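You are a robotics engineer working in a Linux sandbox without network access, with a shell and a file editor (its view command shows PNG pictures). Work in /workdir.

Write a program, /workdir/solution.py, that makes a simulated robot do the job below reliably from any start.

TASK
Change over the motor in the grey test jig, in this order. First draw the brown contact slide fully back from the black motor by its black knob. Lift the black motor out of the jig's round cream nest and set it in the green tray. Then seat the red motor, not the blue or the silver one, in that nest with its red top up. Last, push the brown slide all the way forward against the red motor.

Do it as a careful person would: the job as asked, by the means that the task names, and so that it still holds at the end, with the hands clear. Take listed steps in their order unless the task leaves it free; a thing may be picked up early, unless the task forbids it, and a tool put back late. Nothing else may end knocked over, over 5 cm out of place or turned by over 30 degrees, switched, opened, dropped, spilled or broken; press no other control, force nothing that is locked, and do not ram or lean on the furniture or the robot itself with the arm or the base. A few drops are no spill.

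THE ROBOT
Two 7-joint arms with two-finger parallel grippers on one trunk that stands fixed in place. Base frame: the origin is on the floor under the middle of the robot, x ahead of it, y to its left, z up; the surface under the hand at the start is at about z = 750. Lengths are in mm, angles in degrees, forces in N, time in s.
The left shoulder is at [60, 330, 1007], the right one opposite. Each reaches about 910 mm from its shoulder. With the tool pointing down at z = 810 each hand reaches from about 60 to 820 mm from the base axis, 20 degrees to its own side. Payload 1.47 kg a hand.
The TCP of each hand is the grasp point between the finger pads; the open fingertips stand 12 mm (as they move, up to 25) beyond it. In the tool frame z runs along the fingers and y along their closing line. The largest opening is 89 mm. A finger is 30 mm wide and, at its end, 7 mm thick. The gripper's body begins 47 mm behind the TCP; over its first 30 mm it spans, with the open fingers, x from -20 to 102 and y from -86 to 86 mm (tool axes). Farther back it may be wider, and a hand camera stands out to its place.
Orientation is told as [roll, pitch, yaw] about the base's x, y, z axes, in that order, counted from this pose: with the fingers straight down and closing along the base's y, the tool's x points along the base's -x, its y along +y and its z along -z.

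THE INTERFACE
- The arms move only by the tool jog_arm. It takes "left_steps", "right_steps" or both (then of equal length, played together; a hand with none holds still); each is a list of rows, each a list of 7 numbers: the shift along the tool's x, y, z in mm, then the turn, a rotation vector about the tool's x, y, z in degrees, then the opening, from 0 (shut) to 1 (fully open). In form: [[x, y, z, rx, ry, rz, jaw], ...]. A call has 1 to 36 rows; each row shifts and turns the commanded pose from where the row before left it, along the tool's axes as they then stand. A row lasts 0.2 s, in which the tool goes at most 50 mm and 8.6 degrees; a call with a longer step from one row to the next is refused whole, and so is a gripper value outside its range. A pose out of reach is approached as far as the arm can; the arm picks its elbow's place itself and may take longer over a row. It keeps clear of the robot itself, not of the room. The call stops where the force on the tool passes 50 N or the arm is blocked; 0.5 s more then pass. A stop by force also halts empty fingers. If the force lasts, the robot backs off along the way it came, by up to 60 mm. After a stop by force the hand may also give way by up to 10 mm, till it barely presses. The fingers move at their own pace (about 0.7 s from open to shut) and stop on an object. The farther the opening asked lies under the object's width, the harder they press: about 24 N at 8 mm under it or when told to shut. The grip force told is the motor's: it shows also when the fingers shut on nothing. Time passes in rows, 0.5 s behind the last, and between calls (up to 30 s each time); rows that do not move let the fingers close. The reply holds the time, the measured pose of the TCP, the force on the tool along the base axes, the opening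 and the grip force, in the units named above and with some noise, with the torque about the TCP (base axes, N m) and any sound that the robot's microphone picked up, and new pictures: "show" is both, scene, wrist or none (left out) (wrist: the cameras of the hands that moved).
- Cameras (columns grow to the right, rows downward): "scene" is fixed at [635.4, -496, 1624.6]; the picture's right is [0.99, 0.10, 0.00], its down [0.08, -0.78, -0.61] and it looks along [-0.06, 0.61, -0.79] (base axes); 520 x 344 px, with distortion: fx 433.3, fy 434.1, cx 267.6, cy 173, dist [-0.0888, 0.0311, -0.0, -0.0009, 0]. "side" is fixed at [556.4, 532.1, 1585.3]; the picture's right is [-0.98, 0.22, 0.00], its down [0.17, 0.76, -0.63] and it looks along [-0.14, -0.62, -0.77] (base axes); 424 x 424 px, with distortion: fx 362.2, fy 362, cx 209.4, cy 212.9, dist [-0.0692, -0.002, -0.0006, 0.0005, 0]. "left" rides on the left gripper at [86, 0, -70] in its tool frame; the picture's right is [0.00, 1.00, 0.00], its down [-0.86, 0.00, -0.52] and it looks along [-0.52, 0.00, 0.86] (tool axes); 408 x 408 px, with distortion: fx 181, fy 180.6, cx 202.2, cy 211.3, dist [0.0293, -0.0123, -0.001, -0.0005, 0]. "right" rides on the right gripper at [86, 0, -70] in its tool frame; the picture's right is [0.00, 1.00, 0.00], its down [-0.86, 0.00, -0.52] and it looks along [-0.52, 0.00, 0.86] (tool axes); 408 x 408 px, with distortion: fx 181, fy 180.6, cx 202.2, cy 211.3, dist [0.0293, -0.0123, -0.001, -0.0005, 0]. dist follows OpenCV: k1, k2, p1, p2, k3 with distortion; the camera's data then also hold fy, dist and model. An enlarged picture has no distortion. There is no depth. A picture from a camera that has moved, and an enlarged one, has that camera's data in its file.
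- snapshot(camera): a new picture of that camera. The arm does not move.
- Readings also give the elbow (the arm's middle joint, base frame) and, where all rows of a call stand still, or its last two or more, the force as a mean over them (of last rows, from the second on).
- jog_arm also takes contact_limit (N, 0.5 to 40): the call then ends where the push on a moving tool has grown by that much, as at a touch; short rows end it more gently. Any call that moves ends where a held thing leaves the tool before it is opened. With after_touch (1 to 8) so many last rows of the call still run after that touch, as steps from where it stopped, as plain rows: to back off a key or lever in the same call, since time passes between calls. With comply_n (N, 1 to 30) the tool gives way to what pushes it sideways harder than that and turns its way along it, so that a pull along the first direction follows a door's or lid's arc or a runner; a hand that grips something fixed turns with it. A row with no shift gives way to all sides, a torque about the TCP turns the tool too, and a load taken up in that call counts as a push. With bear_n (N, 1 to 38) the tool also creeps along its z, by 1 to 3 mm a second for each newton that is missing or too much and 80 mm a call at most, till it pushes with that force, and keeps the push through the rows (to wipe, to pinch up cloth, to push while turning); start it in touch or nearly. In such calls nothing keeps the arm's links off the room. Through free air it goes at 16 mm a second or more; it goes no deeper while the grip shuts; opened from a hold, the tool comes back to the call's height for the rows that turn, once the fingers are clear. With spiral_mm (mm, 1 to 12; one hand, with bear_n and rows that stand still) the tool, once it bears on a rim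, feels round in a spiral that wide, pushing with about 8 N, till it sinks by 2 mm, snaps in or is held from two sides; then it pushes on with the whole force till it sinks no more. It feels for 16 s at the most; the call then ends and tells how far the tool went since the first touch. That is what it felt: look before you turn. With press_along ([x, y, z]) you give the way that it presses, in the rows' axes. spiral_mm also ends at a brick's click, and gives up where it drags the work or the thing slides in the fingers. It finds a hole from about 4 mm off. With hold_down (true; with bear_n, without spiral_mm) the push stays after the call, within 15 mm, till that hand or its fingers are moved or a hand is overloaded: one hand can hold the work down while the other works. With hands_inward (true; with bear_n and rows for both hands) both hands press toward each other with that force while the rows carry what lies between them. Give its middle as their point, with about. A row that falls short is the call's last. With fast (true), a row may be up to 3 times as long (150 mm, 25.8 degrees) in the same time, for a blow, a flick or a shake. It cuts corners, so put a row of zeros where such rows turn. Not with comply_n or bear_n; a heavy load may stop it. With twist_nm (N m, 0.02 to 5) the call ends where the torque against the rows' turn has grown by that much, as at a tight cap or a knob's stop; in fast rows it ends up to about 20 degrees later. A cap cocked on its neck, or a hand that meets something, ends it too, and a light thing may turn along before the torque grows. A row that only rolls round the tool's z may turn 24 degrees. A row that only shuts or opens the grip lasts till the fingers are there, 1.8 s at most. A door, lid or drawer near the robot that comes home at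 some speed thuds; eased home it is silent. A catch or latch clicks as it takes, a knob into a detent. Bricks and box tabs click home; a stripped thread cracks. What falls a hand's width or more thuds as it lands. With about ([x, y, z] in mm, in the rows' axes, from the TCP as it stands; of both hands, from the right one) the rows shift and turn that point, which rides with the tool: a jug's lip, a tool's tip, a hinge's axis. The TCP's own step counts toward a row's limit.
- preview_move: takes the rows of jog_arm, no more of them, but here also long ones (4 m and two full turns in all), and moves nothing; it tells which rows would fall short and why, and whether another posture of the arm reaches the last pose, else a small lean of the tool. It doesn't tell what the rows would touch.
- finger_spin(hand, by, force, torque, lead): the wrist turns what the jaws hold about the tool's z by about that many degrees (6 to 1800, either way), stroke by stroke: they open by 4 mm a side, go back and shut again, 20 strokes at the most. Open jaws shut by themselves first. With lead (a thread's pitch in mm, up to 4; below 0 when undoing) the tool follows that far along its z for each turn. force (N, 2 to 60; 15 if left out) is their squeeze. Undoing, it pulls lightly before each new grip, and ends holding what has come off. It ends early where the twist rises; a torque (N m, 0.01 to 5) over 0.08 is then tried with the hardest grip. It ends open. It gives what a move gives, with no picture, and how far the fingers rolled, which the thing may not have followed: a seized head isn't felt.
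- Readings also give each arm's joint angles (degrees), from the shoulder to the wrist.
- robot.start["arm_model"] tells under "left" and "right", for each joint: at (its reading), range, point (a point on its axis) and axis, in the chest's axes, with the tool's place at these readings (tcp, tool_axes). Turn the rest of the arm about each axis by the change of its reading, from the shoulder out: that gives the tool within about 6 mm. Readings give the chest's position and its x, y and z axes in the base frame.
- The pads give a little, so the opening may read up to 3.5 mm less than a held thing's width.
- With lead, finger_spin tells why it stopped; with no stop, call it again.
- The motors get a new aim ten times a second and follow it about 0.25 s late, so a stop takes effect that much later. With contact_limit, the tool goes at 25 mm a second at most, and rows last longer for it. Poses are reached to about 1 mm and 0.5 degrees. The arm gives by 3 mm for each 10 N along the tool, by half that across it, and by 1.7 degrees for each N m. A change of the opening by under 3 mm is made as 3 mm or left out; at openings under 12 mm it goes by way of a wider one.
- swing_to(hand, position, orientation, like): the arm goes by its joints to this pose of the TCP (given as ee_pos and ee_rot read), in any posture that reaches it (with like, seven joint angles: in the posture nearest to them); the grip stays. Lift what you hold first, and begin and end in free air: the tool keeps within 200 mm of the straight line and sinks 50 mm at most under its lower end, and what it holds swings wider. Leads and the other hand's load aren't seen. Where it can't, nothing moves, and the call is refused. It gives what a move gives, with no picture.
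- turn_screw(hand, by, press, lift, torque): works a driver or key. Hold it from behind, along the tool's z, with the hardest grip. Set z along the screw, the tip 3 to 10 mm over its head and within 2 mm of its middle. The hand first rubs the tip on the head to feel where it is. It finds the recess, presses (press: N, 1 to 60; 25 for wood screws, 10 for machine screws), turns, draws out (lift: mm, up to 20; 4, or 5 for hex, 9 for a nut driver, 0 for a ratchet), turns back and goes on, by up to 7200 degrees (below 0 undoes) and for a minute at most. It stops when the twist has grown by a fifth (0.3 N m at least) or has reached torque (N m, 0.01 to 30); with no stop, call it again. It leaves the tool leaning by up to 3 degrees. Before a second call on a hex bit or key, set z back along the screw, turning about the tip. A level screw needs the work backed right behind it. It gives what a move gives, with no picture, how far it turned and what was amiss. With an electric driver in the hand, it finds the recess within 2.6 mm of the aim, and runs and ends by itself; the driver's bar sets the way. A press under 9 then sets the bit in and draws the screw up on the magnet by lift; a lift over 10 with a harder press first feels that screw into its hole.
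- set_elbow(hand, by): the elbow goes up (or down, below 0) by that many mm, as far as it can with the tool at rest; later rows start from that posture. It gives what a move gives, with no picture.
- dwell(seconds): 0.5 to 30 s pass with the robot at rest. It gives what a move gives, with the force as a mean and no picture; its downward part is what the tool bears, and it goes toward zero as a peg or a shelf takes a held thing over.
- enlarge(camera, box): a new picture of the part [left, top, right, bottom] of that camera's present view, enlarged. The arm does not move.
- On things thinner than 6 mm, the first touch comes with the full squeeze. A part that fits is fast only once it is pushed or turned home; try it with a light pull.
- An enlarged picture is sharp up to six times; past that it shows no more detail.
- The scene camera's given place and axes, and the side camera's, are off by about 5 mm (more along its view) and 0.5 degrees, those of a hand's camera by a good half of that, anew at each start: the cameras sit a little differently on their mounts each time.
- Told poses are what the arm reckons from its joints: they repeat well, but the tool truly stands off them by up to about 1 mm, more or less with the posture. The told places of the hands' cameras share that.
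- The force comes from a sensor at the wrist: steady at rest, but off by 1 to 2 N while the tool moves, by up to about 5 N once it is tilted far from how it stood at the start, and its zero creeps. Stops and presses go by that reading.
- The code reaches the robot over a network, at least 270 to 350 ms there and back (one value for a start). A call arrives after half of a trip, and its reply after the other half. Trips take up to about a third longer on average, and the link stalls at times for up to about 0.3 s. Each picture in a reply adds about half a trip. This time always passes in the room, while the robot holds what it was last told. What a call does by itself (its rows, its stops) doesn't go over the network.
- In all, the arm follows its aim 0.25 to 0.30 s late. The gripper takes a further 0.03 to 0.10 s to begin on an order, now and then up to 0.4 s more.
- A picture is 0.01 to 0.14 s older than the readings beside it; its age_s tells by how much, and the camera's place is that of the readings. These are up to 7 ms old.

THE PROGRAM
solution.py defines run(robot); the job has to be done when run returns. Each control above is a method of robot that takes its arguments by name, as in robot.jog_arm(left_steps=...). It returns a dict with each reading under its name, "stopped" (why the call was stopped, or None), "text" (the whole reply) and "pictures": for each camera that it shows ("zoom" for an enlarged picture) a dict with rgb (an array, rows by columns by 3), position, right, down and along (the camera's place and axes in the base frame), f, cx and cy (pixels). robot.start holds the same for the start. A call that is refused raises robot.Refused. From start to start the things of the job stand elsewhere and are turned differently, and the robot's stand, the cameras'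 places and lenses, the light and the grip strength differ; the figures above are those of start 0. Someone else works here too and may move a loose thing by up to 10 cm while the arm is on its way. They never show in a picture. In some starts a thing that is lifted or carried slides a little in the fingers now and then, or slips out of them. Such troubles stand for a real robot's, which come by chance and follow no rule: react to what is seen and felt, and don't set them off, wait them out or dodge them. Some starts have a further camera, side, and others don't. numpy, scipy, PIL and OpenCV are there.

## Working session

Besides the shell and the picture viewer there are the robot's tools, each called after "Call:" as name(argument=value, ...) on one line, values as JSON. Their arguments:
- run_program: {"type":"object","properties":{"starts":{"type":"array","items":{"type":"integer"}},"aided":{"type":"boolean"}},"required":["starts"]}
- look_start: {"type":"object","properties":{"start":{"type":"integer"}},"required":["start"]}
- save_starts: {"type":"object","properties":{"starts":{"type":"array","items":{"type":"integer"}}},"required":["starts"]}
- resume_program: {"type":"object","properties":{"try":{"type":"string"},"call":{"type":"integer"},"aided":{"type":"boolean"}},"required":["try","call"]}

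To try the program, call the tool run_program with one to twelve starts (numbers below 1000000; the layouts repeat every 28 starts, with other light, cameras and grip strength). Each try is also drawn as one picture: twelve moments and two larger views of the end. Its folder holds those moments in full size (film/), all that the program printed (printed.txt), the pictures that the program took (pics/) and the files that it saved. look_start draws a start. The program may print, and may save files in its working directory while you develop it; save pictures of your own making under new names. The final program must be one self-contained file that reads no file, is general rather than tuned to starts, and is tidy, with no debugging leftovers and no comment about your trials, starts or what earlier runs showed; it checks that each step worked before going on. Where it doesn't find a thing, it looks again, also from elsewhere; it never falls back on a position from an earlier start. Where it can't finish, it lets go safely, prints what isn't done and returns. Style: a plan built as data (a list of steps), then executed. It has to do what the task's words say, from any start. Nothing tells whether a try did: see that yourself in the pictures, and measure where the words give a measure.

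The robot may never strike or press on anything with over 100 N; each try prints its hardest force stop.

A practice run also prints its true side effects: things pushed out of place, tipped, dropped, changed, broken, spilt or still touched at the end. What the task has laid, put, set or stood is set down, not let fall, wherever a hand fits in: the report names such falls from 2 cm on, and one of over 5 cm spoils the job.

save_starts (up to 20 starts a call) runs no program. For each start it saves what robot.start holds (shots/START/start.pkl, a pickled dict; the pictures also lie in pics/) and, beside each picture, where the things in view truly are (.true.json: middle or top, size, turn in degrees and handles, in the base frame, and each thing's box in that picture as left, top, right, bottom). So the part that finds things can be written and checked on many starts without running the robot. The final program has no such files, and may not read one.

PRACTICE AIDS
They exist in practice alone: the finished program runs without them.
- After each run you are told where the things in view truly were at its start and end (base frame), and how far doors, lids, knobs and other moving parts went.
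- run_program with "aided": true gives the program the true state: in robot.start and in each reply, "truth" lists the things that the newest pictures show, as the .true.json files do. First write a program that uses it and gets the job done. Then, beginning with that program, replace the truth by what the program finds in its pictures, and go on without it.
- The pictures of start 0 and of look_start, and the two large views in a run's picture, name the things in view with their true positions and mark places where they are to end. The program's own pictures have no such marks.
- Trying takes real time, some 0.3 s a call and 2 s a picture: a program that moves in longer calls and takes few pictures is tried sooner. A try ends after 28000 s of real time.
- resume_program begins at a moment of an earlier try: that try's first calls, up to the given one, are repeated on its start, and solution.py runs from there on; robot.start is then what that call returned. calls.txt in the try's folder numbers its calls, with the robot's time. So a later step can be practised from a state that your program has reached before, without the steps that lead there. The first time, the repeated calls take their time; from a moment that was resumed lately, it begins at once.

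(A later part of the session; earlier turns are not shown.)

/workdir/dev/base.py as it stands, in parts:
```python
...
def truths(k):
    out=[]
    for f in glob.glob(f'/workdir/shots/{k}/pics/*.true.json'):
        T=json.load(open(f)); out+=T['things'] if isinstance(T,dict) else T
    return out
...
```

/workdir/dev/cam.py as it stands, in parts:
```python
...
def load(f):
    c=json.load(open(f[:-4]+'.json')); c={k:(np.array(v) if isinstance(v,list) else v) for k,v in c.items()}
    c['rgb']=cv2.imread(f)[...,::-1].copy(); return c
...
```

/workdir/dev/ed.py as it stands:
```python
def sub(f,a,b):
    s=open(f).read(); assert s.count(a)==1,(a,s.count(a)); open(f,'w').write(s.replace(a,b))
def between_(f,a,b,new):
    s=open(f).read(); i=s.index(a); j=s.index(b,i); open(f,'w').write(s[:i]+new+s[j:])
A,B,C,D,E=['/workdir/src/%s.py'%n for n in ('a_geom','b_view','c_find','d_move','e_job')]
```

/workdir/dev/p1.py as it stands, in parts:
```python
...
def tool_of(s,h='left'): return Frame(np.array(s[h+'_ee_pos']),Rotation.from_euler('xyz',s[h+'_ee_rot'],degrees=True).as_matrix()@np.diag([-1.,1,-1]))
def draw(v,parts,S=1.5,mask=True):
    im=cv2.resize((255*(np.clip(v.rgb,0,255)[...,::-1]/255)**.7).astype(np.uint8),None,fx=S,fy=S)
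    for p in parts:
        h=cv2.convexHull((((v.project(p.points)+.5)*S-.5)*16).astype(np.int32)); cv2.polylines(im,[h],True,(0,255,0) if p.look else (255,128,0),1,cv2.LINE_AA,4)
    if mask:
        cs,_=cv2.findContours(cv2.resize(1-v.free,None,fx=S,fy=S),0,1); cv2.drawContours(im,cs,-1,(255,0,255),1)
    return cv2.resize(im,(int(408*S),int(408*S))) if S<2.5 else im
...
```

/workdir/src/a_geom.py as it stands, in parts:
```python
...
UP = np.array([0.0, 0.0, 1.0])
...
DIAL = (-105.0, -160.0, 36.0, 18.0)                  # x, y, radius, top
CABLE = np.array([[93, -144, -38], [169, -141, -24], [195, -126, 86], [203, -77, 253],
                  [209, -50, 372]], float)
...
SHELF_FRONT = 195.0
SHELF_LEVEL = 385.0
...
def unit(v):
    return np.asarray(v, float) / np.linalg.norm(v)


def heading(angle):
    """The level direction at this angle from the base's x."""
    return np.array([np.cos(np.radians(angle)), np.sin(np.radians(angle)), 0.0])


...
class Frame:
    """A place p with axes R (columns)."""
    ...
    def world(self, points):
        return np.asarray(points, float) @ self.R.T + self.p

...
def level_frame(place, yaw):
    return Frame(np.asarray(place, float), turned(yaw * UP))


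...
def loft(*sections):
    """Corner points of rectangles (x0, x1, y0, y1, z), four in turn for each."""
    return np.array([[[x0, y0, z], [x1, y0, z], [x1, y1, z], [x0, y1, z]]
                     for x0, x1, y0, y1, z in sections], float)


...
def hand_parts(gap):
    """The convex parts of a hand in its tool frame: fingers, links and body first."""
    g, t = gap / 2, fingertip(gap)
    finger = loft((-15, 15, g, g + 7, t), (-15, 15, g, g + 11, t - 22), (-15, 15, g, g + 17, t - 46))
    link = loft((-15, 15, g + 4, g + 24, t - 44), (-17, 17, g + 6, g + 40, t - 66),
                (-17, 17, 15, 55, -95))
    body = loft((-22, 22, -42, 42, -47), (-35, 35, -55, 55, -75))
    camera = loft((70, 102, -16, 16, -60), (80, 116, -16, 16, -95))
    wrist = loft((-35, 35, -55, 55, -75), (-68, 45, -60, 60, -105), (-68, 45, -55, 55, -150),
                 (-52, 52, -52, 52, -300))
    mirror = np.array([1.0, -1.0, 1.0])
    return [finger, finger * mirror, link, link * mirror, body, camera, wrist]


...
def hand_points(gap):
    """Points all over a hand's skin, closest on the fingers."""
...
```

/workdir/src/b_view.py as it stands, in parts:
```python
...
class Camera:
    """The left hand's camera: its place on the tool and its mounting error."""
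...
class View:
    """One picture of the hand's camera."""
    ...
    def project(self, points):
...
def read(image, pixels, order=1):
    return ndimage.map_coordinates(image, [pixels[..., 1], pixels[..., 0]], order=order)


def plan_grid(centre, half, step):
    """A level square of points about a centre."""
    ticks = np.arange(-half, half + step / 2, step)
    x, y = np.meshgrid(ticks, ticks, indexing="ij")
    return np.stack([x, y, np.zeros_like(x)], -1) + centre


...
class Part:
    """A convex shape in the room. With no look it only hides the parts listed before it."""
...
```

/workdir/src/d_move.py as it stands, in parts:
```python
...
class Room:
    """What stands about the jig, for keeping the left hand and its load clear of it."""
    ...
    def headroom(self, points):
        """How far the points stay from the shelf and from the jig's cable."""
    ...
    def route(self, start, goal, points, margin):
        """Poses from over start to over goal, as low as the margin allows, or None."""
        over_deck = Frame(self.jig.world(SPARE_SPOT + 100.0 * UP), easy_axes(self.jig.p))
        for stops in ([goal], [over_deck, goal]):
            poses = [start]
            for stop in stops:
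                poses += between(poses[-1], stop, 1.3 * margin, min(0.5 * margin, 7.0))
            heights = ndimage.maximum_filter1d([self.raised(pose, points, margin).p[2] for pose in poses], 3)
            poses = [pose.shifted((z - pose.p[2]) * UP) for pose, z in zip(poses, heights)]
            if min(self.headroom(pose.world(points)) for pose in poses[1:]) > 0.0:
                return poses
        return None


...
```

Call:
run_program(starts=[201,202,300,301,302,303], aided=true)

```text
start 201: the program ran to its end; ended at 277 s after 116 calls; force stops 0; side effects: none; picture: runs/011_start201/film.png
truly, at the start (base frame, mm): run test jig contact slide middle [515.0, -80.0, 815.0], slid to 36.0 (shut 0.0, open 36.0); nutless brushless motor middle [496.0, -30.0, 802.0], turned -90.0 degrees; tested motor tray top [808.0, 78.0, 754.0], turned -37.0 degrees; nutless brushless motor middle [366.0, 135.0, 758.0], turned -96.0 degrees; run test jig nest top [515.0, -30.0, 797.0], turned -90.0 degrees; run test jig throttle dial middle [410.0, -190.0, 798.0], turned to 0.0 degrees (shut 0.0, open 150.0); motor rotor middle [474.0, 129.0, 774.0], turned to 0.0 degrees (shut 0.0, open 360.0); motor rotor middle [385.0, 133.0, 774.0], turned to 0.0 degrees (shut 0.0, open 360.0); motor rotor middle [472.0, 192.0, 774.0], turned to 0.0 degrees (shut 0.0, open 360.0); nutless brushless motor middle [455.0, 127.0, 758.0], turned -85.0 degrees; motor rotor middle [515.0, -30.0, 817.0], turned to 0.0 degrees (shut 0.0, open 360.0); nutless brushless motor middle [453.0, 192.0, 758.0], turned -91.0 degrees; untested motor tray middle [410.0, 162.0, 757.0], turned -90.0 degrees; spare test lead middle [717.0, -260.0, 1117.0], turned -90.0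 degrees; spare test lead middle [717.0, -290.0, 1107.0], turned -90.0 degrees; spare test lead middle [717.0, -320.0, 1097.0], turned -90.0 degrees
truly, at the end (base frame, mm): run test jig contact slide middle [515.0, -80.0, 815.0], slid to 36.0 (shut 0.0, open 36.0); nutless brushless motor middle [787.0, 70.0, 759.0], turned -65.0 degrees; tested motor tray top [808.0, 78.0, 754.0], turned -37.0 degrees; nutless brushless motor middle [496.0, -29.0, 802.0], turned -92.0 degrees; run test jig nest top [515.0, -30.0, 797.0], turned -90.0 degrees; motor rotor middle [472.0, 192.0, 774.0], turned to 0.0 degrees (shut 0.0, open 360.0); nutless brushless motor middle [453.0, 192.0, 758.0], turned -91.0 degrees; untested motor tray middle [410.0, 162.0, 757.0], turned -90.0 degrees; motor rotor middle [474.0, 129.0, 774.0], turned to 0.0 degrees (shut 0.0, open 360.0); nutless brushless motor middle [455.0, 127.0, 758.0], turned -85.0 degrees; motor tray pack middle [458.0, 400.0, 715.0], turned -90.0 degrees; clip lead middle [332.0, -397.0, 729.0]; clip lead middle [321.0, -382.0, 726.0]; run test jig throttle dial middle [410.0, -190.0, 798.0], turned to 0.0 degrees (shut 0.0, open 150.0); clip lead middle [312.0, -370.0, 725.0]; motor rotor middle [515.0, -30.0, 817.0], turned to -2.5 degrees (shut 0.0, open 360.0)
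truly, parts that move: run test jig contact slide slides from 0 (shut) to 36 (open) mm: 36 at the start, -0 to 36 on the way, 36 at the end; run test jig throttle dial turns from 0 (shut) to 150 (open) degrees: 0 at the start, 0 to 0 on the way, 0 at the end; motor rotor turns from 0 (shut) to 360 (open) degrees: 0 at the start, 0 to 0 on the way, 0 at the end; motor rotor turns from 0 (shut) to 360 (open) degrees: 0 at the start, 0 to 0 on the way, -0 at the end; motor rotor turns from 0 (shut) to 360 (open) degrees: 0 at the start, 0 to 0 on the way, 0 at the end; motor rotor turns from 0 (shut) to 360 (open) degrees: 0 at the start, -2.5 to 0.2 on the way, -2.5 at the end; motor rotor turns from 0 (shut) to 360 (open) degrees: 0.1 at the start, 0.1 to 0.1 on the way, 0.1 at the end; motor rotor turns from 0 (shut) to 360 (open) degrees: 0.1 at the start, 0.1 to 0.1 on the way, 0.1 at the end
Done: find the jig
Done: draw the slide back
Done: set the black motor in the green tray
  the red motor does not sit in the nest
Done: seat the red motor in the nest
Done: push the slide forward
Done: take the hands clear

start 202: the program ran to its end; ended at 248 s after 107 calls; force stops 6, the hardest at 87 N; side effects: none; picture: runs/011_start202/film.png
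truly, at the start (base frame, mm): run test jig contact slide middle [565.0, -30.0, 815.0], slid to 36.0 (shut 0.0, open 36.0); nutless brushless motor middle [546.0, 20.0, 802.0], turned -90.0 degrees; tested motor tray top [846.0, -9.0, 754.0], turned -26.0 degrees; nutless brushless motor middle [416.0, 185.0, 758.0], turned -96.0 degrees; run test jig nest top [565.0, 20.0, 797.0], turned -90.0 degrees; run test jig throttle dial middle [460.0, -140.0, 798.0], turned to 0.0 degrees (shut 0.0, open 150.0); motor rotor middle [565.0, 20.0, 817.0], turned to 0.0 degrees (shut 0.0, open 360.0); spare test lead middle [767.0, -210.0, 1117.0], turned -90.0 degrees; spare test lead middle [767.0, -240.0, 1107.0], turned -90.0 degrees; motor rotor middle [435.0, 183.0, 774.0], turned to 0.0 degrees (shut 0.0, open 360.0); clip lead middle [362.0, -320.0, 725.0]; spare test lead middle [767.0, -270.0, 1097.0], turned -90.0 degrees; clip lead middle [371.0, -332.0, 726.0]; clip lead middle [382.0, -347.0, 729.0]; spare test lead middle [767.0, -300.0, 1087.0], turned -90.0 degrees; untested motor tray middle [460.0, 212.0, 757.0], turned -90.0 degrees
truly, at the end (base frame, mm): run test jig contact slide middle [565.0, -66.0, 815.0], slid to -0.0 (shut 0.0, open 36.0); nutless brushless motor middle [826.0, -6.0, 759.0], turned -88.0 degrees; tested motor tray top [846.0, -9.0, 754.0], turned -26.0 degrees; nutless brushless motor middle [416.0, 185.0, 758.0], turned -96.0 degrees; run test jig nest top [565.0, 20.0, 797.0], turned -90.0 degrees; motor rotor middle [435.0, 183.0, 774.0], turned to 0.0 degrees (shut 0.0, open 360.0); motor rotor middle [522.0, 242.0, 774.0], turned to 0.0 degrees (shut 0.0, open 360.0); untested motor tray middle [460.0, 212.0, 757.0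], turned -90.0 degrees; nutless brushless motor middle [503.0, 242.0, 758.0], turned -91.0 degrees; motor rotor middle [524.0, 179.0, 774.0], turned to 0.0 degrees (shut 0.0, open 360.0); nutless brushless motor middle [505.0, 177.0, 758.0], turned -85.0 degrees; motor tray pack middle [508.0, 450.0, 715.0], turned -90.0 degrees; clip lead middle [382.0, -347.0, 729.0]; clip lead middle [371.0, -332.0, 726.0]; clip lead middle [362.0, -320.0, 725.0]; run test jig throttle dial middle [460.0, -140.0, 798.0], turned to 0.0 degrees (shut 0.0, open 150.0)
truly, parts that move: run test jig contact slide slides from 0 (shut) to 36 (open) mm: 36 at the start, -0 to 36 on the way, -0 at the end; run test jig throttle dial turns from 0 (shut) to 150 (open) degrees: 0 at the start, 0 to 0 on the way, 0 at the end; motor rotor turns from 0 (shut) to 360 (open) degrees: 0 at the start, 0 to 0.1 on the way, 0.1 at the end; motor rotor turns from 0 (shut) to 360 (open) degrees: 0 at the start, 0 to 0 on the way, 0 at the end; motor rotor turns from 0 (shut) to 360 (open) degrees: 0 at the start, 0 to 0 on the way, 0 at the end; motor rotor turns from 0 (shut) to 360 (open) degrees: 0 at the start, 0 to 0 on the way, 0 at the end; motor rotor turns from 0 (shut) to 360 (open) degrees: 0.1 at the start, 0.1 to 0.1 on the way, 0.1 at the end; motor rotor turns from 0 (shut) to 360 (open) degrees: 0.1 at the start, 0.1 to 0.1 on the way, 0.1 at the end
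Done: find the jig
Done: draw the slide back
  the left hand's move ended early: stopped in row 14 (left hand): the force on the tool passed its limit at 75 N (the readings are from after the stop); the commanded pose is now the measured one
  the left hand's move ended early: stopped in row 10 (left hand): the force on the tool passed its limit at 50 N (the readings are from after the stop); the commanded pose is now the measured one
  the left hand's move ended early: stopped in row 15 (left hand): the force on the tool passed its limit at 69 N (the readings are from after the stop); the commanded pose is now the measured one
  the left hand's move ended early: stopped in row 14 (left hand): the force on the tool passed its limit at 74 N (the readings are from after the stop); the commanded pose is now the measured one
  the left hand's move ended early: stopped in row 15 (left hand): the force on the tool passed its limit at 86 N (the readings are from after the stop); the commanded pose is now the measured one
  the left hand's move ended early: stopped in row 14 (left hand): the force on the tool passed its limit at 87 N (the readings are from after the stop); the commanded pose is now the measured one
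  the left hand has no clear way
  the left hand has no clear way
  the left hand's move ended early: out of reach
Not done: set the black motor in the green tray; seat the red motor in the nest; push the slide forward; take the hands clear

start 300: the program ran to its end; ended at 263 s after 116 calls; force stops 0; side effects: none; picture: runs/011_start300/film.png
truly, at the start (base frame, mm): run test jig contact slide middle [615.0, -80.0, 815.0], slid to 36.0 (shut 0.0, open 36.0); nutless brushless motor middle [596.0, -30.0, 802.0], turned -90.0 degrees; tested motor tray top [840.0, -53.0, 754.0], turned 36.0 degrees; nutless brushless motor middle [466.0, 135.0, 758.0], turned -96.0 degrees; run test jig nest top [615.0, -30.0, 797.0], turned -90.0 degrees; run test jig throttle dial middle [510.0, -190.0, 798.0], turned to 0.0 degrees (shut 0.0, open 150.0); clip lead middle [412.0, -370.0, 725.0]; clip lead middle [421.0, -382.0, 726.0]; clip lead middle [432.0, -397.0, 729.0]; motor rotor middle [615.0, -30.0, 817.0], turned to 0.0 degrees (shut 0.0, open 360.0); motor rotor middle [485.0, 133.0, 774.0], turned to 0.0 degrees (shut 0.0, open 360.0); untested motor tray middle [510.0, 162.0, 757.0], turned -90.0 degrees; motor rotor middle [574.0, 129.0, 774.0], turned to 0.0 degrees (shut 0.0, open 360.0); spare test lead middle [817.0, -260.0, 1117.0], turned -90.0 degrees; spare test lead middle [817.0, -290.0, 1107.0], turned -90.0 degrees; motor rotor middle [572.0, 192.0, 774.0], turned to 0.0 degrees (shut 0.0, open 360.0)
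truly, at the end (base frame, mm): run test jig contact slide middle [615.0, -80.0, 815.0], slid to 36.0 (shut 0.0, open 36.0); nutless brushless motor middle [815.0, -39.0, 759.0], turned -84.0 degrees; tested motor tray top [840.0, -53.0, 754.0], turned 36.0 degrees; nutless brushless motor middle [596.0, -31.0, 802.0], turned -89.0 degrees; run test jig nest top [615.0, -30.0, 797.0], turned -90.0 degrees; untested motor tray middle [510.0, 162.0, 757.0], turned -90.0 degrees; motor rotor middle [572.0, 192.0, 774.0], turned to 0.0 degrees (shut 0.0, open 360.0); nutless brushless motor middle [553.0, 192.0, 758.0], turned -91.0 degrees; motor rotor middle [574.0, 129.0, 774.0], turned to 0.0 degrees (shut 0.0, open 360.0); nutless brushless motor middle [555.0, 127.0, 758.0], turned -85.0 degrees; motor tray pack middle [558.0, 400.0, 715.0], turned -90.0 degrees; clip lead middle [412.0, -370.0, 725.0]; clip lead middle [421.0, -382.0, 726.0]; clip lead middle [432.0, -397.0, 729.0]; run test jig throttle dial middle [510.0, -190.0, 798.0], turned to 0.0 degrees (shut 0.0, open 150.0); motor rotor middle [615.0, -31.0, 817.0], turned to 1.9 degrees (shut 0.0, open 360.0)
truly, parts that move: run test jig contact slide slides from 0 (shut) to 36 (open) mm: 36 at the start, -0 to 36 on the way, 36 at the end; run test jig throttle dial turns from 0 (shut) to 150 (open) degrees: 0 at the start, 0 to 0 on the way, 0 at the end; motor rotor turns from 0 (shut) to 360 (open) degrees: 0 at the start, 0 to 0 on the way, 0 at the end; motor rotor turns from 0 (shut) to 360 (open) degrees: 0 at the start, 0 to 0 on the way, 0 at the end; motor rotor turns from 0 (shut) to 360 (open) degrees: 0 at the start, 0 to 0 on the way, 0 at the end; motor rotor turns from 0 (shut)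 to 360 (open) degrees: 0 at the start, 0 to 0 on the way, 0 at the end; motor rotor turns from 0 (shut) to 360 (open) degrees: -1 at the start, -1 to 1.9 on the way, 1.9 at the end; motor rotor turns from 0 (shut) to 360 (open) degrees: -0.1 at the start, -0.1 to -0.1 on the way, -0.1 at the end
Done: find the jig
Done: draw the slide back
Done: set the black motor in the green tray
  the red motor does not sit in the nest
Done: seat the red motor in the nest
Done: push the slide forward
Done: take the hands clear

start 301: the program ran to its end; ended at 269 s after 116 calls; force stops 0; side effects: none; picture: runs/011_start301/film.png
truly, at the start (base frame, mm): run test jig contact slide middle [565.0, -80.0, 815.0], slid to 36.0 (shut 0.0, open 36.0); nutless brushless motor middle [546.0, -30.0, 802.0], turned -90.0 degrees; tested motor tray top [795.0, 33.0, 754.0], turned 42.0 degrees; nutless brushless motor middle [416.0, 135.0, 758.0], turned -96.0 degrees; run test jig nest top [565.0, -30.0, 797.0], turned -90.0 degrees; motor rotor middle [435.0, 133.0, 774.0], turned to 0.0 degrees (shut 0.0, open 360.0); motor rotor middle [522.0, 192.0, 774.0], turned to 0.0 degrees (shut 0.0, open 360.0); untested motor tray middle [460.0, 162.0, 757.0], turned -90.0 degrees; motor rotor middle [524.0, 129.0, 774.0], turned to 0.0 degrees (shut 0.0, open 360.0); run test jig throttle dial middle [460.0, -190.0, 798.0], turned to 0.0 degrees (shut 0.0, open 150.0); nutless brushless motor middle [503.0, 192.0, 758.0], turned -91.0 degrees; nutless brushless motor middle [505.0, 127.0, 758.0], turned -85.0 degrees; motor rotor middle [565.0, -30.0, 817.0], turned to 0.0 degrees (shut 0.0, open 360.0); motor tray pack middle [508.0, 400.0, 715.0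], turned -90.0 degrees; spare test lead middle [767.0, -260.0, 1117.0], turned -90.0 degrees; spare test lead middle [767.0, -290.0, 1107.0], turned -90.0 degrees
truly, at the end (base frame, mm): run test jig contact slide middle [565.0, -80.0, 815.0], slid to 36.0 (shut 0.0, open 36.0); nutless brushless motor middle [777.0, 32.0, 759.0], turned -77.0 degrees; tested motor tray top [795.0, 33.0, 754.0], turned 42.0 degrees; nutless brushless motor middle [546.0, -30.0, 802.0], turned -89.0 degrees; run test jig nest top [565.0, -30.0, 797.0], turned -90.0 degrees; motor rotor middle [522.0, 192.0, 774.0], turned to -0.0 degrees (shut 0.0, open 360.0); untested motor tray middle [460.0, 162.0, 757.0], turned -90.0 degrees; nutless brushless motor middle [503.0, 192.0, 758.0], turned -91.0 degrees; motor rotor middle [524.0, 129.0, 774.0], turned to -0.0 degrees (shut 0.0, open 360.0); nutless brushless motor middle [505.0, 127.0, 758.0], turned -85.0 degrees; motor tray pack middle [508.0, 400.0, 715.0], turned -90.0 degrees; clip lead middle [382.0, -397.0, 729.0]; clip lead middle [371.0, -382.0, 726.0]; clip lead middle [362.0, -370.0, 725.0]; run test jig throttle dial middle [460.0, -190.0, 798.0], turned to 0.0 degrees (shut 0.0, open 150.0); motor rotor middle [565.0, -30.0, 817.0], turned to 0.8 degrees (shut 0.0, open 360.0)
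truly, parts that move: run test jig contact slide slides from 0 (shut) to 36 (open) mm: 36 at the start, -0 to 36 on the way, 36 at the end; motor rotor turns from 0 (shut) to 360 (open) degrees: 0 at the start, 0 to 0 on the way, 0 at the end; motor rotor turns from 0 (shut) to 360 (open) degrees: 0 at the start, 0 to 0 on the way, -0 at the end; motor rotor turns from 0 (shut) to 360 (open) degrees: 0 at the start, 0 to 0 on the way, -0 at the end; run test jig throttle dial turns from 0 (shut) to 150 (open) degrees: 0 at the start, 0 to 0 on the way, 0 at the end; motor rotor turns from 0 (shut) to 360 (open) degrees: 0 at the start, 0 to 0.8 on the way, 0.8 at the end; motor rotor turns from 0 (shut) to 360 (open) degrees: 0.1 at the start, 0.1 to 0.1 on the way, 0.1 at the end; motor rotor turns from 0 (shut) to 360 (open) degrees: 0.1 at the start, 0.1 to 0.1 on the way, 0.1 at the end
Done: find the jig
Done: draw the slide back
Done: set the black motor in the green tray
  the red motor does not sit in the nest
Done: seat the red motor in the nest
Done: push the slide forward
Done: take the hands clear

start 302: the program ran to its end; ended at 271 s after 116 calls; force stops 0; side effects: none; picture: runs/011_start302/film.png
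truly, at the start (base frame, mm): run test jig contact slide middle [515.0, -80.0, 815.0], slid to 36.0 (shut 0.0, open 36.0); nutless brushless motor middle [496.0, -30.0, 802.0], turned -90.0 degrees; tested motor tray top [793.0, 45.0, 754.0], turned -101.0 degrees; nutless brushless motor middle [366.0, 135.0, 758.0], turned -96.0 degrees; run test jig nest top [515.0, -30.0, 797.0], turned -90.0 degrees; run test jig throttle dial middle [410.0, -190.0, 798.0], turned to 0.0 degrees (shut 0.0, open 150.0); motor rotor middle [472.0, 192.0, 774.0], turned to 0.0 degrees (shut 0.0, open 360.0); motor rotor middle [385.0, 133.0, 774.0], turned to 0.0 degrees (shut 0.0, open 360.0); motor rotor middle [474.0, 129.0, 774.0], turned to 0.0 degrees (shut 0.0, open 360.0); nutless brushless motor middle [453.0, 192.0, 758.0], turned -91.0 degrees; untested motor tray middle [410.0, 162.0, 757.0], turned -90.0 degrees; nutless brushless motor middle [455.0, 127.0, 758.0], turned -85.0 degrees; motor rotor middle [515.0, -30.0, 817.0], turned to 0.0 degrees (shut 0.0, open 360.0); spare test lead middle [717.0, -260.0, 1117.0], turned -90.0 degrees; spare test lead middle [717.0, -290.0, 1107.0], turned -90.0 degrees; spare test lead middle [717.0, -320.0, 1097.0], turned -90.0 degrees
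truly, at the end (base frame, mm): run test jig contact slide middle [515.0, -80.0, 815.0], slid to 36.0 (shut 0.0, open 36.0); nutless brushless motor middle [774.0, 43.0, 759.0], turned -71.0 degrees; tested motor tray top [793.0, 45.0, 754.0], turned -101.0 degrees; nutless brushless motor middle [496.0, -30.0, 802.0], turned -90.0 degrees; run test jig nest top [515.0, -30.0, 797.0], turned -90.0 degrees; motor rotor middle [472.0, 192.0, 774.0], turned to -0.0 degrees (shut 0.0, open 360.0); nutless brushless motor middle [453.0, 192.0, 758.0], turned -91.0 degrees; untested motor tray middle [410.0, 162.0, 757.0], turned -90.0 degrees; motor rotor middle [474.0, 129.0, 774.0], turned to -0.0 degrees (shut 0.0, open 360.0); nutless brushless motor middle [455.0, 127.0, 758.0], turned -85.0 degrees; motor tray pack middle [458.0, 400.0, 715.0], turned -90.0 degrees; clip lead middle [332.0, -397.0, 729.0]; clip lead middle [321.0, -382.0, 726.0]; run test jig throttle dial middle [410.0, -190.0, 798.0], turned to 0.0 degrees (shut 0.0, open 150.0); clip lead middle [312.0, -370.0, 725.0]; motor rotor middle [515.0, -30.0, 817.0], turned to -0.1 degrees (shut 0.0, open 360.0)
truly, parts that move: run test jig contact slide slides from 0 (shut) to 36 (open) mm: 36 at the start, -0 to 36 on the way, 36 at the end; run test jig throttle dial turns from 0 (shut) to 150 (open) degrees: 0 at the start, 0 to 0 on the way, 0 at the end; motor rotor turns from 0 (shut) to 360 (open) degrees: 0 at the start, 0 to 0 on the way, -0 at the end; motor rotor turns from 0 (shut) to 360 (open) degrees: 0 at the start, 0 to 0 on the way, 0 at the end; motor rotor turns from 0 (shut) to 360 (open) degrees: 0 at the start, 0 to 0 on the way, -0 at the end; motor rotor turns from 0 (shut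) to 360 (open) degrees: 0 at the start, -0.2 to 0.1 on the way, -0.1 at the end; motor rotor turns from 0 (shut) to 360 (open) degrees: 0.1 at the start, 0.1 to 0.5 on the way, 0.5 at the end; motor rotor turns from 0 (shut) to 360 (open) degrees: 0.1 at the start, 0.1 to 0.1 on the way, 0.1 at the end
Done: find the jig
Done: draw the slide back
Done: set the black motor in the green tray
  the red motor does not sit in the nest
Done: seat the red motor in the nest
Done: push the slide forward
Done: take the hands clear

start 303: the program ran to its end; ended at 272 s after 116 calls; force stops 0; side effects: none; picture: runs/011_start303/film.png
truly, at the start (base frame, mm): run test jig contact slide middle [565.0, -80.0, 815.0], slid to 36.0 (shut 0.0, open 36.0); nutless brushless motor middle [546.0, -30.0, 802.0], turned -90.0 degrees; tested motor tray top [819.0, -50.0, 754.0], turned 158.0 degrees; nutless brushless motor middle [416.0, 135.0, 758.0], turned -96.0 degrees; run test jig nest top [565.0, -30.0, 797.0], turned -90.0 degrees; run test jig throttle dial middle [460.0, -190.0, 798.0], turned to 0.0 degrees (shut 0.0, open 150.0); motor rotor middle [435.0, 133.0, 774.0], turned to 0.0 degrees (shut 0.0, open 360.0); untested motor tray middle [460.0, 162.0, 757.0], turned -90.0 degrees; motor rotor middle [524.0, 129.0, 774.0], turned to 0.0 degrees (shut 0.0, open 360.0); motor rotor middle [522.0, 192.0, 774.0], turned to 0.0 degrees (shut 0.0, open 360.0); spare test lead middle [767.0, -260.0, 1117.0], turned -90.0 degrees; nutless brushless motor middle [505.0, 127.0, 758.0], turned -85.0 degrees; spare test lead middle [767.0, -290.0, 1107.0], turned -90.0 degrees; nutless brushless motor middle [503.0, 192.0, 758.0], turned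 -91.0 degrees; spare test lead middle [767.0, -320.0, 1097.0], turned -90.0 degrees; motor rotor middle [565.0, -30.0, 817.0], turned to 0.0 degrees (shut 0.0, open 360.0)
truly, at the end (base frame, mm): run test jig contact slide middle [565.0, -80.0, 815.0], slid to 36.0 (shut 0.0, open 36.0); nutless brushless motor middle [799.0, -50.0, 759.0], turned -83.0 degrees; tested motor tray top [819.0, -50.0, 754.0], turned 158.0 degrees; nutless brushless motor middle [546.0, -30.0, 802.0], turned -89.0 degrees; run test jig nest top [565.0, -30.0, 797.0], turned -90.0 degrees; motor rotor middle [522.0, 192.0, 774.0], turned to 0.0 degrees (shut 0.0, open 360.0); untested motor tray middle [460.0, 162.0, 757.0], turned -90.0 degrees; nutless brushless motor middle [503.0, 192.0, 758.0], turned -91.0 degrees; motor rotor middle [524.0, 129.0, 774.0], turned to 0.0 degrees (shut 0.0, open 360.0); nutless brushless motor middle [505.0, 127.0, 758.0], turned -85.0 degrees; motor tray pack middle [508.0, 400.0, 715.0], turned -90.0 degrees; clip lead middle [382.0, -397.0, 729.0]; clip lead middle [371.0, -382.0, 726.0]; clip lead middle [362.0, -370.0, 725.0]; run test jig throttle dial middle [460.0, -190.0, 798.0], turned to 0.0 degrees (shut 0.0, open 150.0); motor rotor middle [565.0, -30.0, 817.0], turned to -0.0 degrees (shut 0.0, open 360.0)
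truly, parts that move: run test jig contact slide slides from 0 (shut) to 36 (open) mm: 36 at the start, -0 to 36 on the way, 36 at the end; run test jig throttle dial turns from 0 (shut) to 150 (open) degrees: 0 at the start, 0 to 0 on the way, 0 at the end; motor rotor turns from 0 (shut) to 360 (open) degrees: 0 at the start, 0 to 0 on the way, 0 at the end; motor rotor turns from 0 (shut) to 360 (open) degrees: 0 at the start, 0 to 0 on the way, 0 at the end; motor rotor turns from 0 (shut) to 360 (open) degrees: 0 at the start, 0 to 0 on the way, 0 at the end; motor rotor turns from 0 (shut) to 360 (open) degrees: 0 at the start, 0 to 0.1 on the way, -0 at the end; motor rotor turns from 0 (shut) to 360 (open) degrees: 0.5 at the start, 0.5 to 0.5 on the way, 0.5 at the end; motor rotor turns from 0 (shut) to 360 (open) degrees: 0.5 at the start, 0.5 to 0.5 on the way, 0.5 at the end
Done: find the jig
Done: draw the slide back
Done: set the black motor in the green tray
  the red motor does not sit in the nest
Done: seat the red motor in the nest
Done: push the slide forward
Done: take the hands clear
```

```bash
cd /workdir && grep -n -B3 "STOP" runs/011_start202/trace.txt | sed 's/(the readings.*one//' | cut -c1-260 | head -40; ls runs/011_start202/film runs/011_start202/pics
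```

```text
24-measure_tray (..) -> <[849.5 -10.  750. ] z>0/0.0 x>64> 
25-feel (.. <[839.4  -2.1 781. ] z>-26/140.0 x>-26> 4.00) -> 10.33 at <[840.5  -2.6 791.3] z>-26/139.9 x>-27> gap 34.9 F [-0.6, -0.5, 0.1] t 94.7
26-grip (.. 49.60) -> None at <[840.5  -2.6 791.3] z>-26/139.9 x>-27> gap 49.6 F [-0.3, -0.4, 0.0] t 96.0
27:STOP left stopped in row 14 (left hand): the force on the tool passed its limit at 75 N  <[826.5  37.  854.4] z>-16/141.7 x>-90> [29.7, 59.2, -13.3, 63.2, 13.6, 20.6, -70.6]
28-k06 measure_tray
29-measure_tray (..) -> <[845.   -7.3 750. ] z>0/0.0 x>154> 
30:STOP left stopped in row 10 (left hand): the force on the tool passed its limit at 50 N  <[794.1  12.6 825.3] z>-25/133.7 x>-84> [25.2, 55.9, 0.2, 78.4, 19.8, -0.7, -68.3]
31-k07 measure_tray
32-measure_tray (..) -> <[845.6  -6.7 750. ] z>0/0.0 x>154> 
33:STOP left stopped in row 15 (left hand): the force on the tool passed its limit at 69 N  <[824.9  38.2 854. ] z>-17/141.6 x>-89> [29.2, 58.5, -12.3, 64.5, 13.2, 19.7, -69.7]
--
49-measure_tray (..) -> <[851.7 -12.7 750. ] z>0/0.0 x>66> 
50-feel (.. <[838.6  -3.1 781.9] z>-27/140.0 x>-27> 4.00) -> 10.41 at <[839.1  -3.9 792.3] z>-26/139.7 x>-27> gap 34.9 F [-0.5, -0.3, 0.5] t 170.7
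51-grip (.. 49.60) -> None at <[839.   -3.9 792.2] z>-26/139.7 x>-27> gap 49.6 F [-0.8, 0.0, 0.2] t 172.0
52:STOP left stopped in row 14 (left hand): the force on the tool passed its limit at 74 N  <[822.   31.8 850.2] z>-17/142.1 x>-90> [29.4, 58.8, -12.0, 64.1, 12.2, 20.2, -69.5]
53-k11 measure_tray
54-measure_tray (..) -> <[845.4  -6.2 750. ] z>0/0.0 x>153> 
55:STOP left stopped in row 15 (left hand): the force on the tool passed its limit at 86 N  <[822.3  34.8 853.7] z>-16/142.3 x>-88> [29.9, 58.6, -13.0, 64.1, 13.0, 21.0, -66.8]
--
71-measure_tray (..) -> None 
72-feel (.. <[838.5  -2.7 781.6] z>-27/140.0 x>-27> 4.00) -> 10.14 at <[839.1  -3.  791.7] z>-27/140.1 x>-27> gap 34.9 F [0.2, -1.1, 0.7] t 235.3
73-grip (.. 49.60) -> None at <[839.   -3.1 791.8] z>-27/139.6 x>-27> gap 49.6 F [-0.2, -0.2, 0.3] t 236.6
74:STOP left stopped in row 14 (left hand): the force on the tool passed its limit at 87 N  <[820.5  26.8 853. ] z>-16/143.4 x>-88> [30.0, 59.3, -12.7, 62.3, 11.8, 23.1, -66.7]
runs/011_start202/film:
00_0s.png
01_20s.png
02_35s.png
03_54s.png
04_75s.png
05_89s.png
06_111s.png
07_127s.png
08_156s.png
09_187s.png
10_215s.png
11_248s.png

runs/011_start202/pics:
000_left.json
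000_left.png
000_right.json
000_right.png
000_scene.json
000_scene.png
000_side.json
000_side.png
004_left.json
004_left.png
006_zoom.json
006_zoom.png
009_zoom.json
009_zoom.png
011_zoom.json
011_zoom.png
025_zoom.json
025_zoom.png
028_zoom.json
028_zoom.png
030_left.json
030_left.png
033_zoom.json
033_zoom.png
036_zoom.json
036_zoom.png
038_zoom.json
038_zoom.png
043_zoom.json
043_zoom.png
050_left.json
050_left.png
051_left.json
051_left.png
060_left.json
060_left.png
063_zoom.json
063_zoom.png
067_left.json
067_left.png
069_zoom.json
069_zoom.png
072_zoom.json
072_zoom.png
076_left.json
076_left.png
078_zoom.json
078_zoom.png
081_zoom.json
081_zoom.png
083_zoom.json
083_zoom.png
087_zoom.json
087_zoom.png
093_left.json
093_left.png
094_left.json
094_left.png
102_left.json
102_left.png
105_zoom.json
105_zoom.png
107_zoom.json
107_zoom.png
111_left.json
111_left.png
113_zoom.json
113_zoom.png
115_zoom.json
115_zoom.png
118_zoom.json
118_zoom.png
121_zoom.json
121_zoom.png
127_left.json
127_left.png
128_left.json
128_left.png
```

View /workdir/runs/011_start202/film.png

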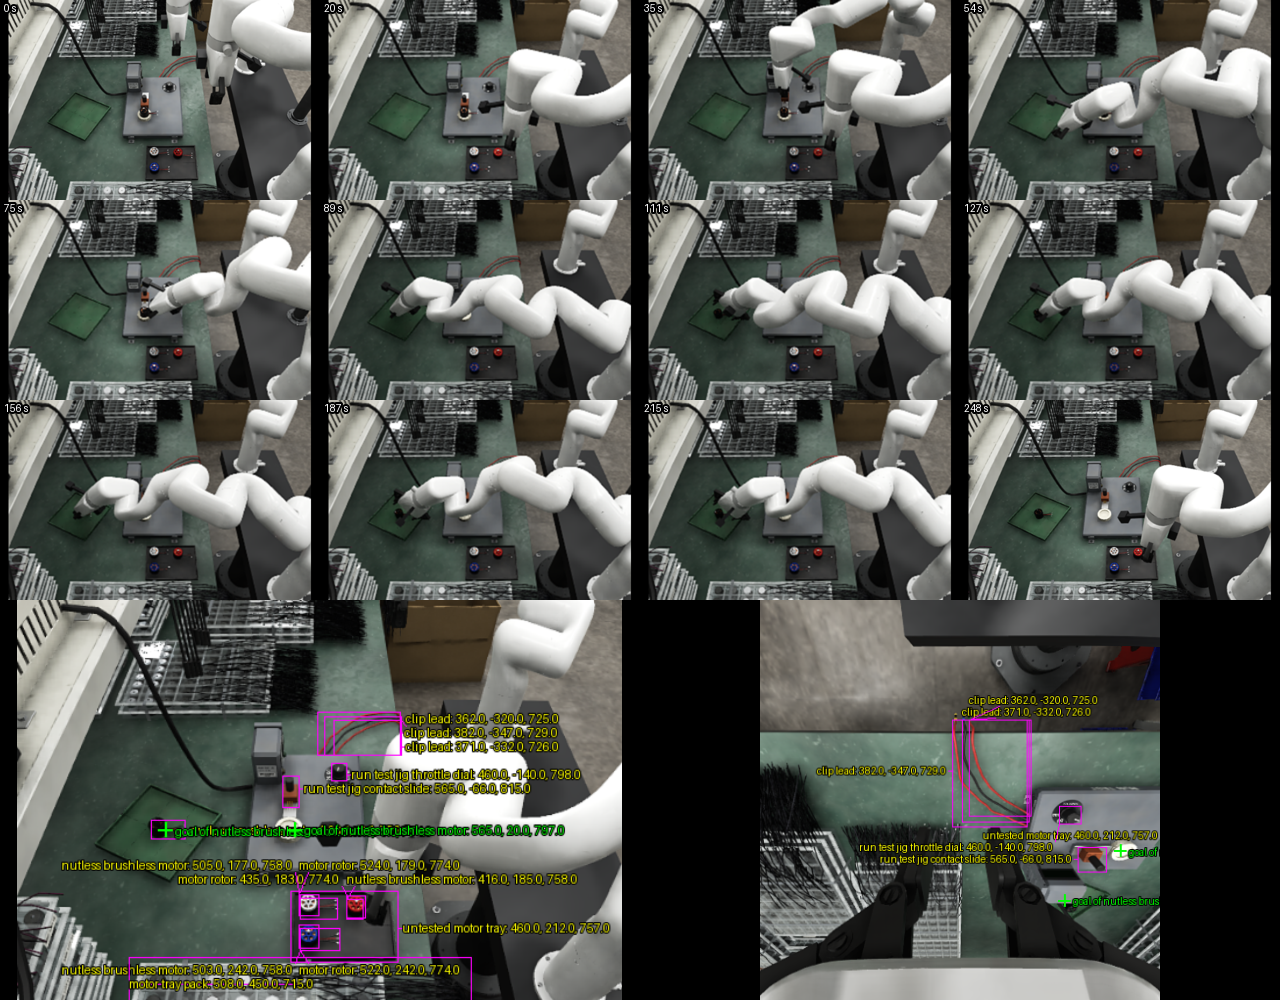

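```bash
cd /workdir && cat > dev/p12.py <<'E'
exec(open('/workdir/dev/base.py').read())
ims=[]
def pic(f):
    j=json.load(open(f+'.json')); j['rgb']=cv2.imread(f+'.png')[...,::-1]; j.setdefault('f',j.get('fx')); return j
s=pickle.load(open('shots/1/start.pkl','rb')); cam=Camera(s['pictures']['left'],tool_of(s))
def cab(v,n,S,c,W=500):
    im=draw(v,[],S,False); P=np.vstack([np.linspace(a,b,8) for a,b in zip(CABLE,CABLE[1:])])+n
    for p in v.project(P): cv2.circle(im,tuple(((p+.5)*S).astype(int)),2,(0,0,255),-1)
    return cv2.getRectSubPix(im,(W,W),tuple(map(float,v.project(n+c)*S)))
n=np.array([565,20,797.])
for nm in ('000_scene','000_side','004_left','030_left'):
    v=View(pic('runs/011_start202/pics/'+nm),cam,89); ims.append(cab(v,n,2.6,[190,-110,120]))
im2=[]
for k,nm,h in ((1,'side','right'),(6,'side','right'),(7,'scene','left'),(3,'scene','left')):
    s=pickle.load(open('shots/%d/start.pkl'%k,'rb')); v=View(s['pictures'][nm],cam,89); T=tool_of(s,h); c=(v.project(T.world([10,0,-80]))*3.5).astype(int)
    im=draw(v,[Part(T.world(p.reshape(-1,3))) for p in hand_parts(89)],3.5,False); im2.append(cv2.getRectSubPix(im,(500,500),tuple(map(float,c))))
cv2.imwrite('dev/m.png',np.vstack([np.hstack(ims),np.hstack(im2)]))
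room=Room(level_frame(n,0),36,[])
import re
for l in open('runs/011_start202/trace.txt'):
    if l.startswith('STOP'):
        m=re.search(r'<\[(.*)\] z>(\S+)/(\S+) x>(\S+)>',l); p=np.array(m[1].split(),float); az,t,xa=map(float,m.groups()[1:])
        z=heading(az)*np.sin(np.radians(t))+UP*np.cos(np.radians(t)); x=unit(heading(xa)-UP*(heading(xa)@z)/z[2]); T=Frame(p,np.c_[x,np.cross(z,x),z])
        print(T.world([98,0,-80])-n,room.headroom(T.world(hand_points(89))))
E
python dev/p12.py
```

```text
[213.8 -65.1 141. ] 9.454836034997992
[185.7 -68.8 130.1] 16.190734381661677
[214.  -62.4 143. ] 11.442960594505745
[210.  -69.4 138.1] 6.114404517483447
[213.6 -67.  142.8] 6.86696791606208
[213.  -75.5 142.1] -1.1456418847047232
```

View /workdir/dev/m.png

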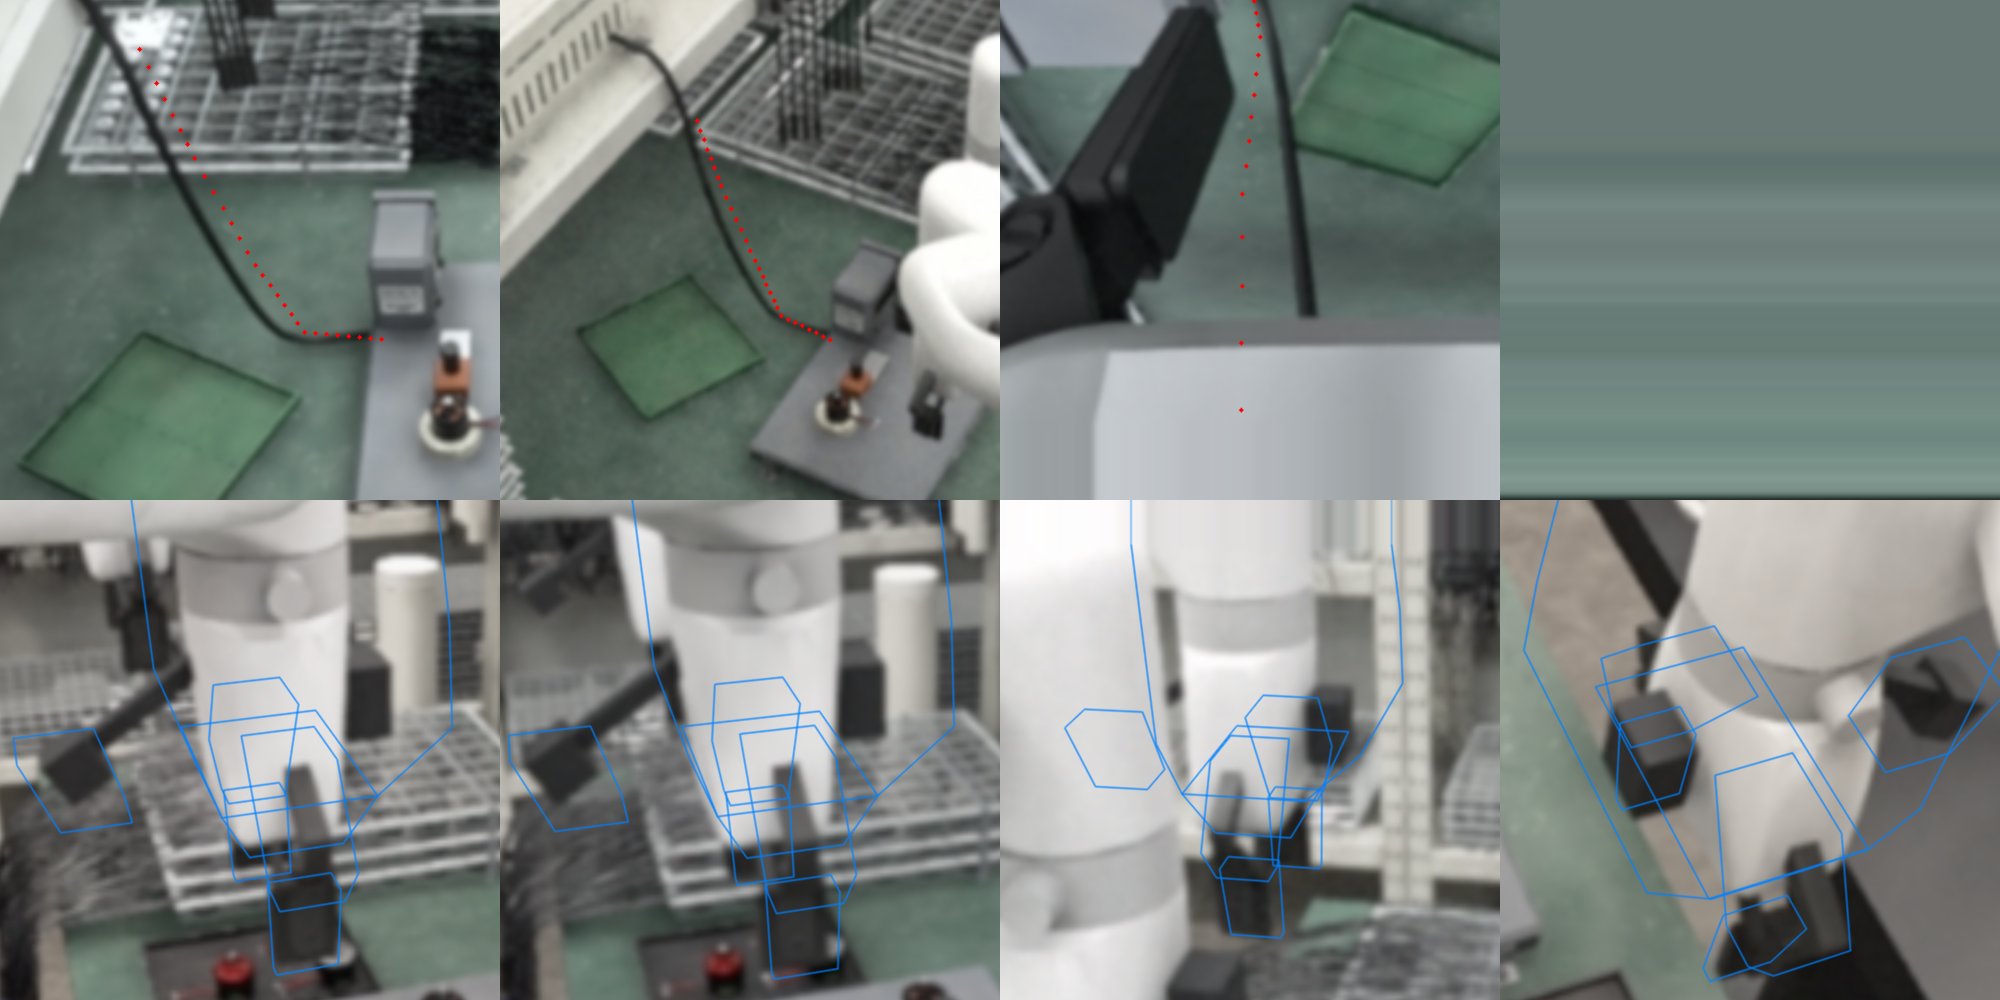

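```bash
cd /workdir && cat > dev/p13.py <<'E'
exec(open('/workdir/dev/base.py').read())
s=pickle.load(open('shots/1/start.pkl','rb')); cam=Camera(s['pictures']['left'],tool_of(s))
Z=[-36,-25,-10,10,40,80,120,160,200,250,300,350,380]; acc={}
for k in range(36):
    s=pickle.load(open('shots/%d/start.pkl'%k,'rb')); n=np.array([t for t in truths(k) if 'nest' in t['name']][0]['top'])
    for nm,p in s['pictures'].items():
        v=View(p,cam,89); g=np.log(v.rgb.mean(-1)+15); d=np.clip(cv2.morphologyEx(g,cv2.MORPH_BLACKHAT,np.ones((13,13),np.uint8)),0,1)*(v.rgb.mean(-1)<70)
        for z in Z:
            G=plan_grid(np.array([190,-100,z]),90,1.); val=read(d,v.project(G+n))
            for key in ('all',tuple(n[:2])): acc[key,z]=acc.get((key,z),0)+val
keys=sorted({k for k,z in acc},key=str)
for key in keys:
    print(key if key=='all' else np.array(key),' '.join('%d,%d'%tuple(plan_grid(np.array([190,-100,z]),90,1.)[np.unravel_index(acc[key,z].argmax(),acc[key,z].shape)][:2]) for z in Z))
cv2.imwrite('dev/m.png',np.hstack([(255*acc['all',z]/acc['all',z].max()).astype(np.uint8) for z in Z[::2]]))
E
python dev/p13.py
```

```text
[515. -30.] 117,-139 166,-129 175,-123 180,-117 184,-105 187,-92 191,-79 192,-68 194,-57 196,-46 197,-33 200,-27 202,-25
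[515. -80.] 129,-139 100,-138 170,-126 173,-117 181,-106 185,-93 206,-161 190,-66 192,-54 194,-43 197,-143 193,-184 203,-190
[515.  20.] 220,-35 157,-131 169,-125 175,-121 180,-109 182,-98 144,-173 187,-72 108,-22 143,-190 152,-46 229,-131 198,-23
[565. -30.] 108,-144 100,-138 176,-125 179,-117 185,-107 189,-94 191,-81 192,-67 194,-56 197,-46 199,-35 202,-26 205,-27
[565.  20.] 106,-138 100,-132 100,-113 176,-116 181,-109 185,-95 186,-82 188,-70 190,-58 192,-43 194,-36 198,-28 198,-27
[615. -30.] 119,-147 103,-143 100,-157 182,-117 186,-108 190,-95 192,-82 192,-70 194,-58 190,-36 202,-43 203,-33 205,-29
all 109,-143 100,-140 174,-124 179,-117 185,-107 188,-94 190,-81 191,-69 194,-57 194,-43 200,-39 203,-32 204,-29
```

View /workdir/dev/m.png

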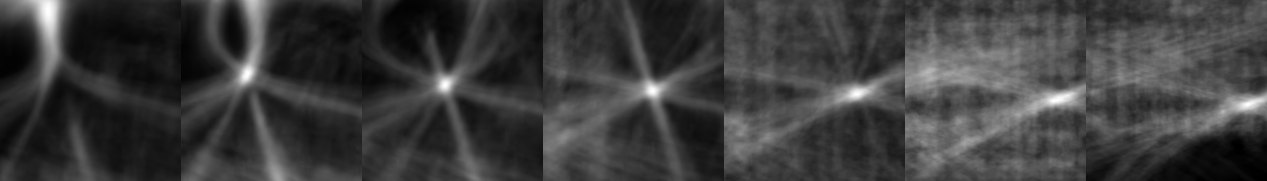

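```bash
cd /workdir && python - <<'E'
exec(open('dev/ed.py').read())
between_(A,'CABLE = np','SPARE_SPOT','''CABLE = np.array([[90, -142, -36], [165, -130, -25], [181, -114, 18], [194, -54, 205],
                  [203, -26, 365]], float)
CABLE_R = 22.0                                       # with a margin
''')
sub(A,'camera = loft((70, 102, -16, 16, -60), (80, 116, -16, 16, -95))','camera = loft((70, 102, -16, 16, -60), (60, 116, -16, 16, -98), (30, 50, -16, 16, -140))')
E
cat > dev/p14.py <<'E'
exec(open('/workdir/dev/base.py').read())
s=pickle.load(open('shots/1/start.pkl','rb')); cam=Camera(s['pictures']['left'],tool_of(s)); ims=[]
for k,nm in ((0,'scene'),(6,'scene'),(6,'side'),(7,'scene')):
    s=pickle.load(open('shots/%d/start.pkl'%k,'rb')); n=np.array([t for t in truths(k) if 'nest' in t['name']][0]['top']); v=View(s['pictures'][nm],cam,89); S=2.6
    im=draw(v,[],S,False); room=Room(level_frame(n,0),0,[])
    def line(P,c): cv2.polylines(im,[((v.project(np.vstack([np.linspace(a,b,9) for a,b in zip(P,P[1:])])+n)+.5)*S).astype(np.int32)],False,c,1,cv2.LINE_AA)
    line(CABLE,(0,0,255)); line(np.array([[SHELF_FRONT,-400,SHELF_LEVEL],[SHELF_FRONT,400,SHELF_LEVEL]]),(0,0,255))
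    for x0,x1,y0,y1,t,r in room.blocks:
        x0,x1,y0,y1=max(x0-r,-150),min(x1+r,350),max(y0-r,-340),min(y1+r,295)
        line(np.array([[x0,y0,t],[x1,y0,t],[x1,y1,t],[x0,y1,t],[x0,y0,t]]),(255,0,255))
    ims.append(cv2.getRectSubPix(im,(1000,850),tuple(map(float,v.project(n+[120,0,100])*S))))
cv2.imwrite('dev/m.png',np.vstack([np.hstack(ims[:2]),np.hstack(ims[2:])]))
E
python dev/p14.py
```

```text
(no output)
```

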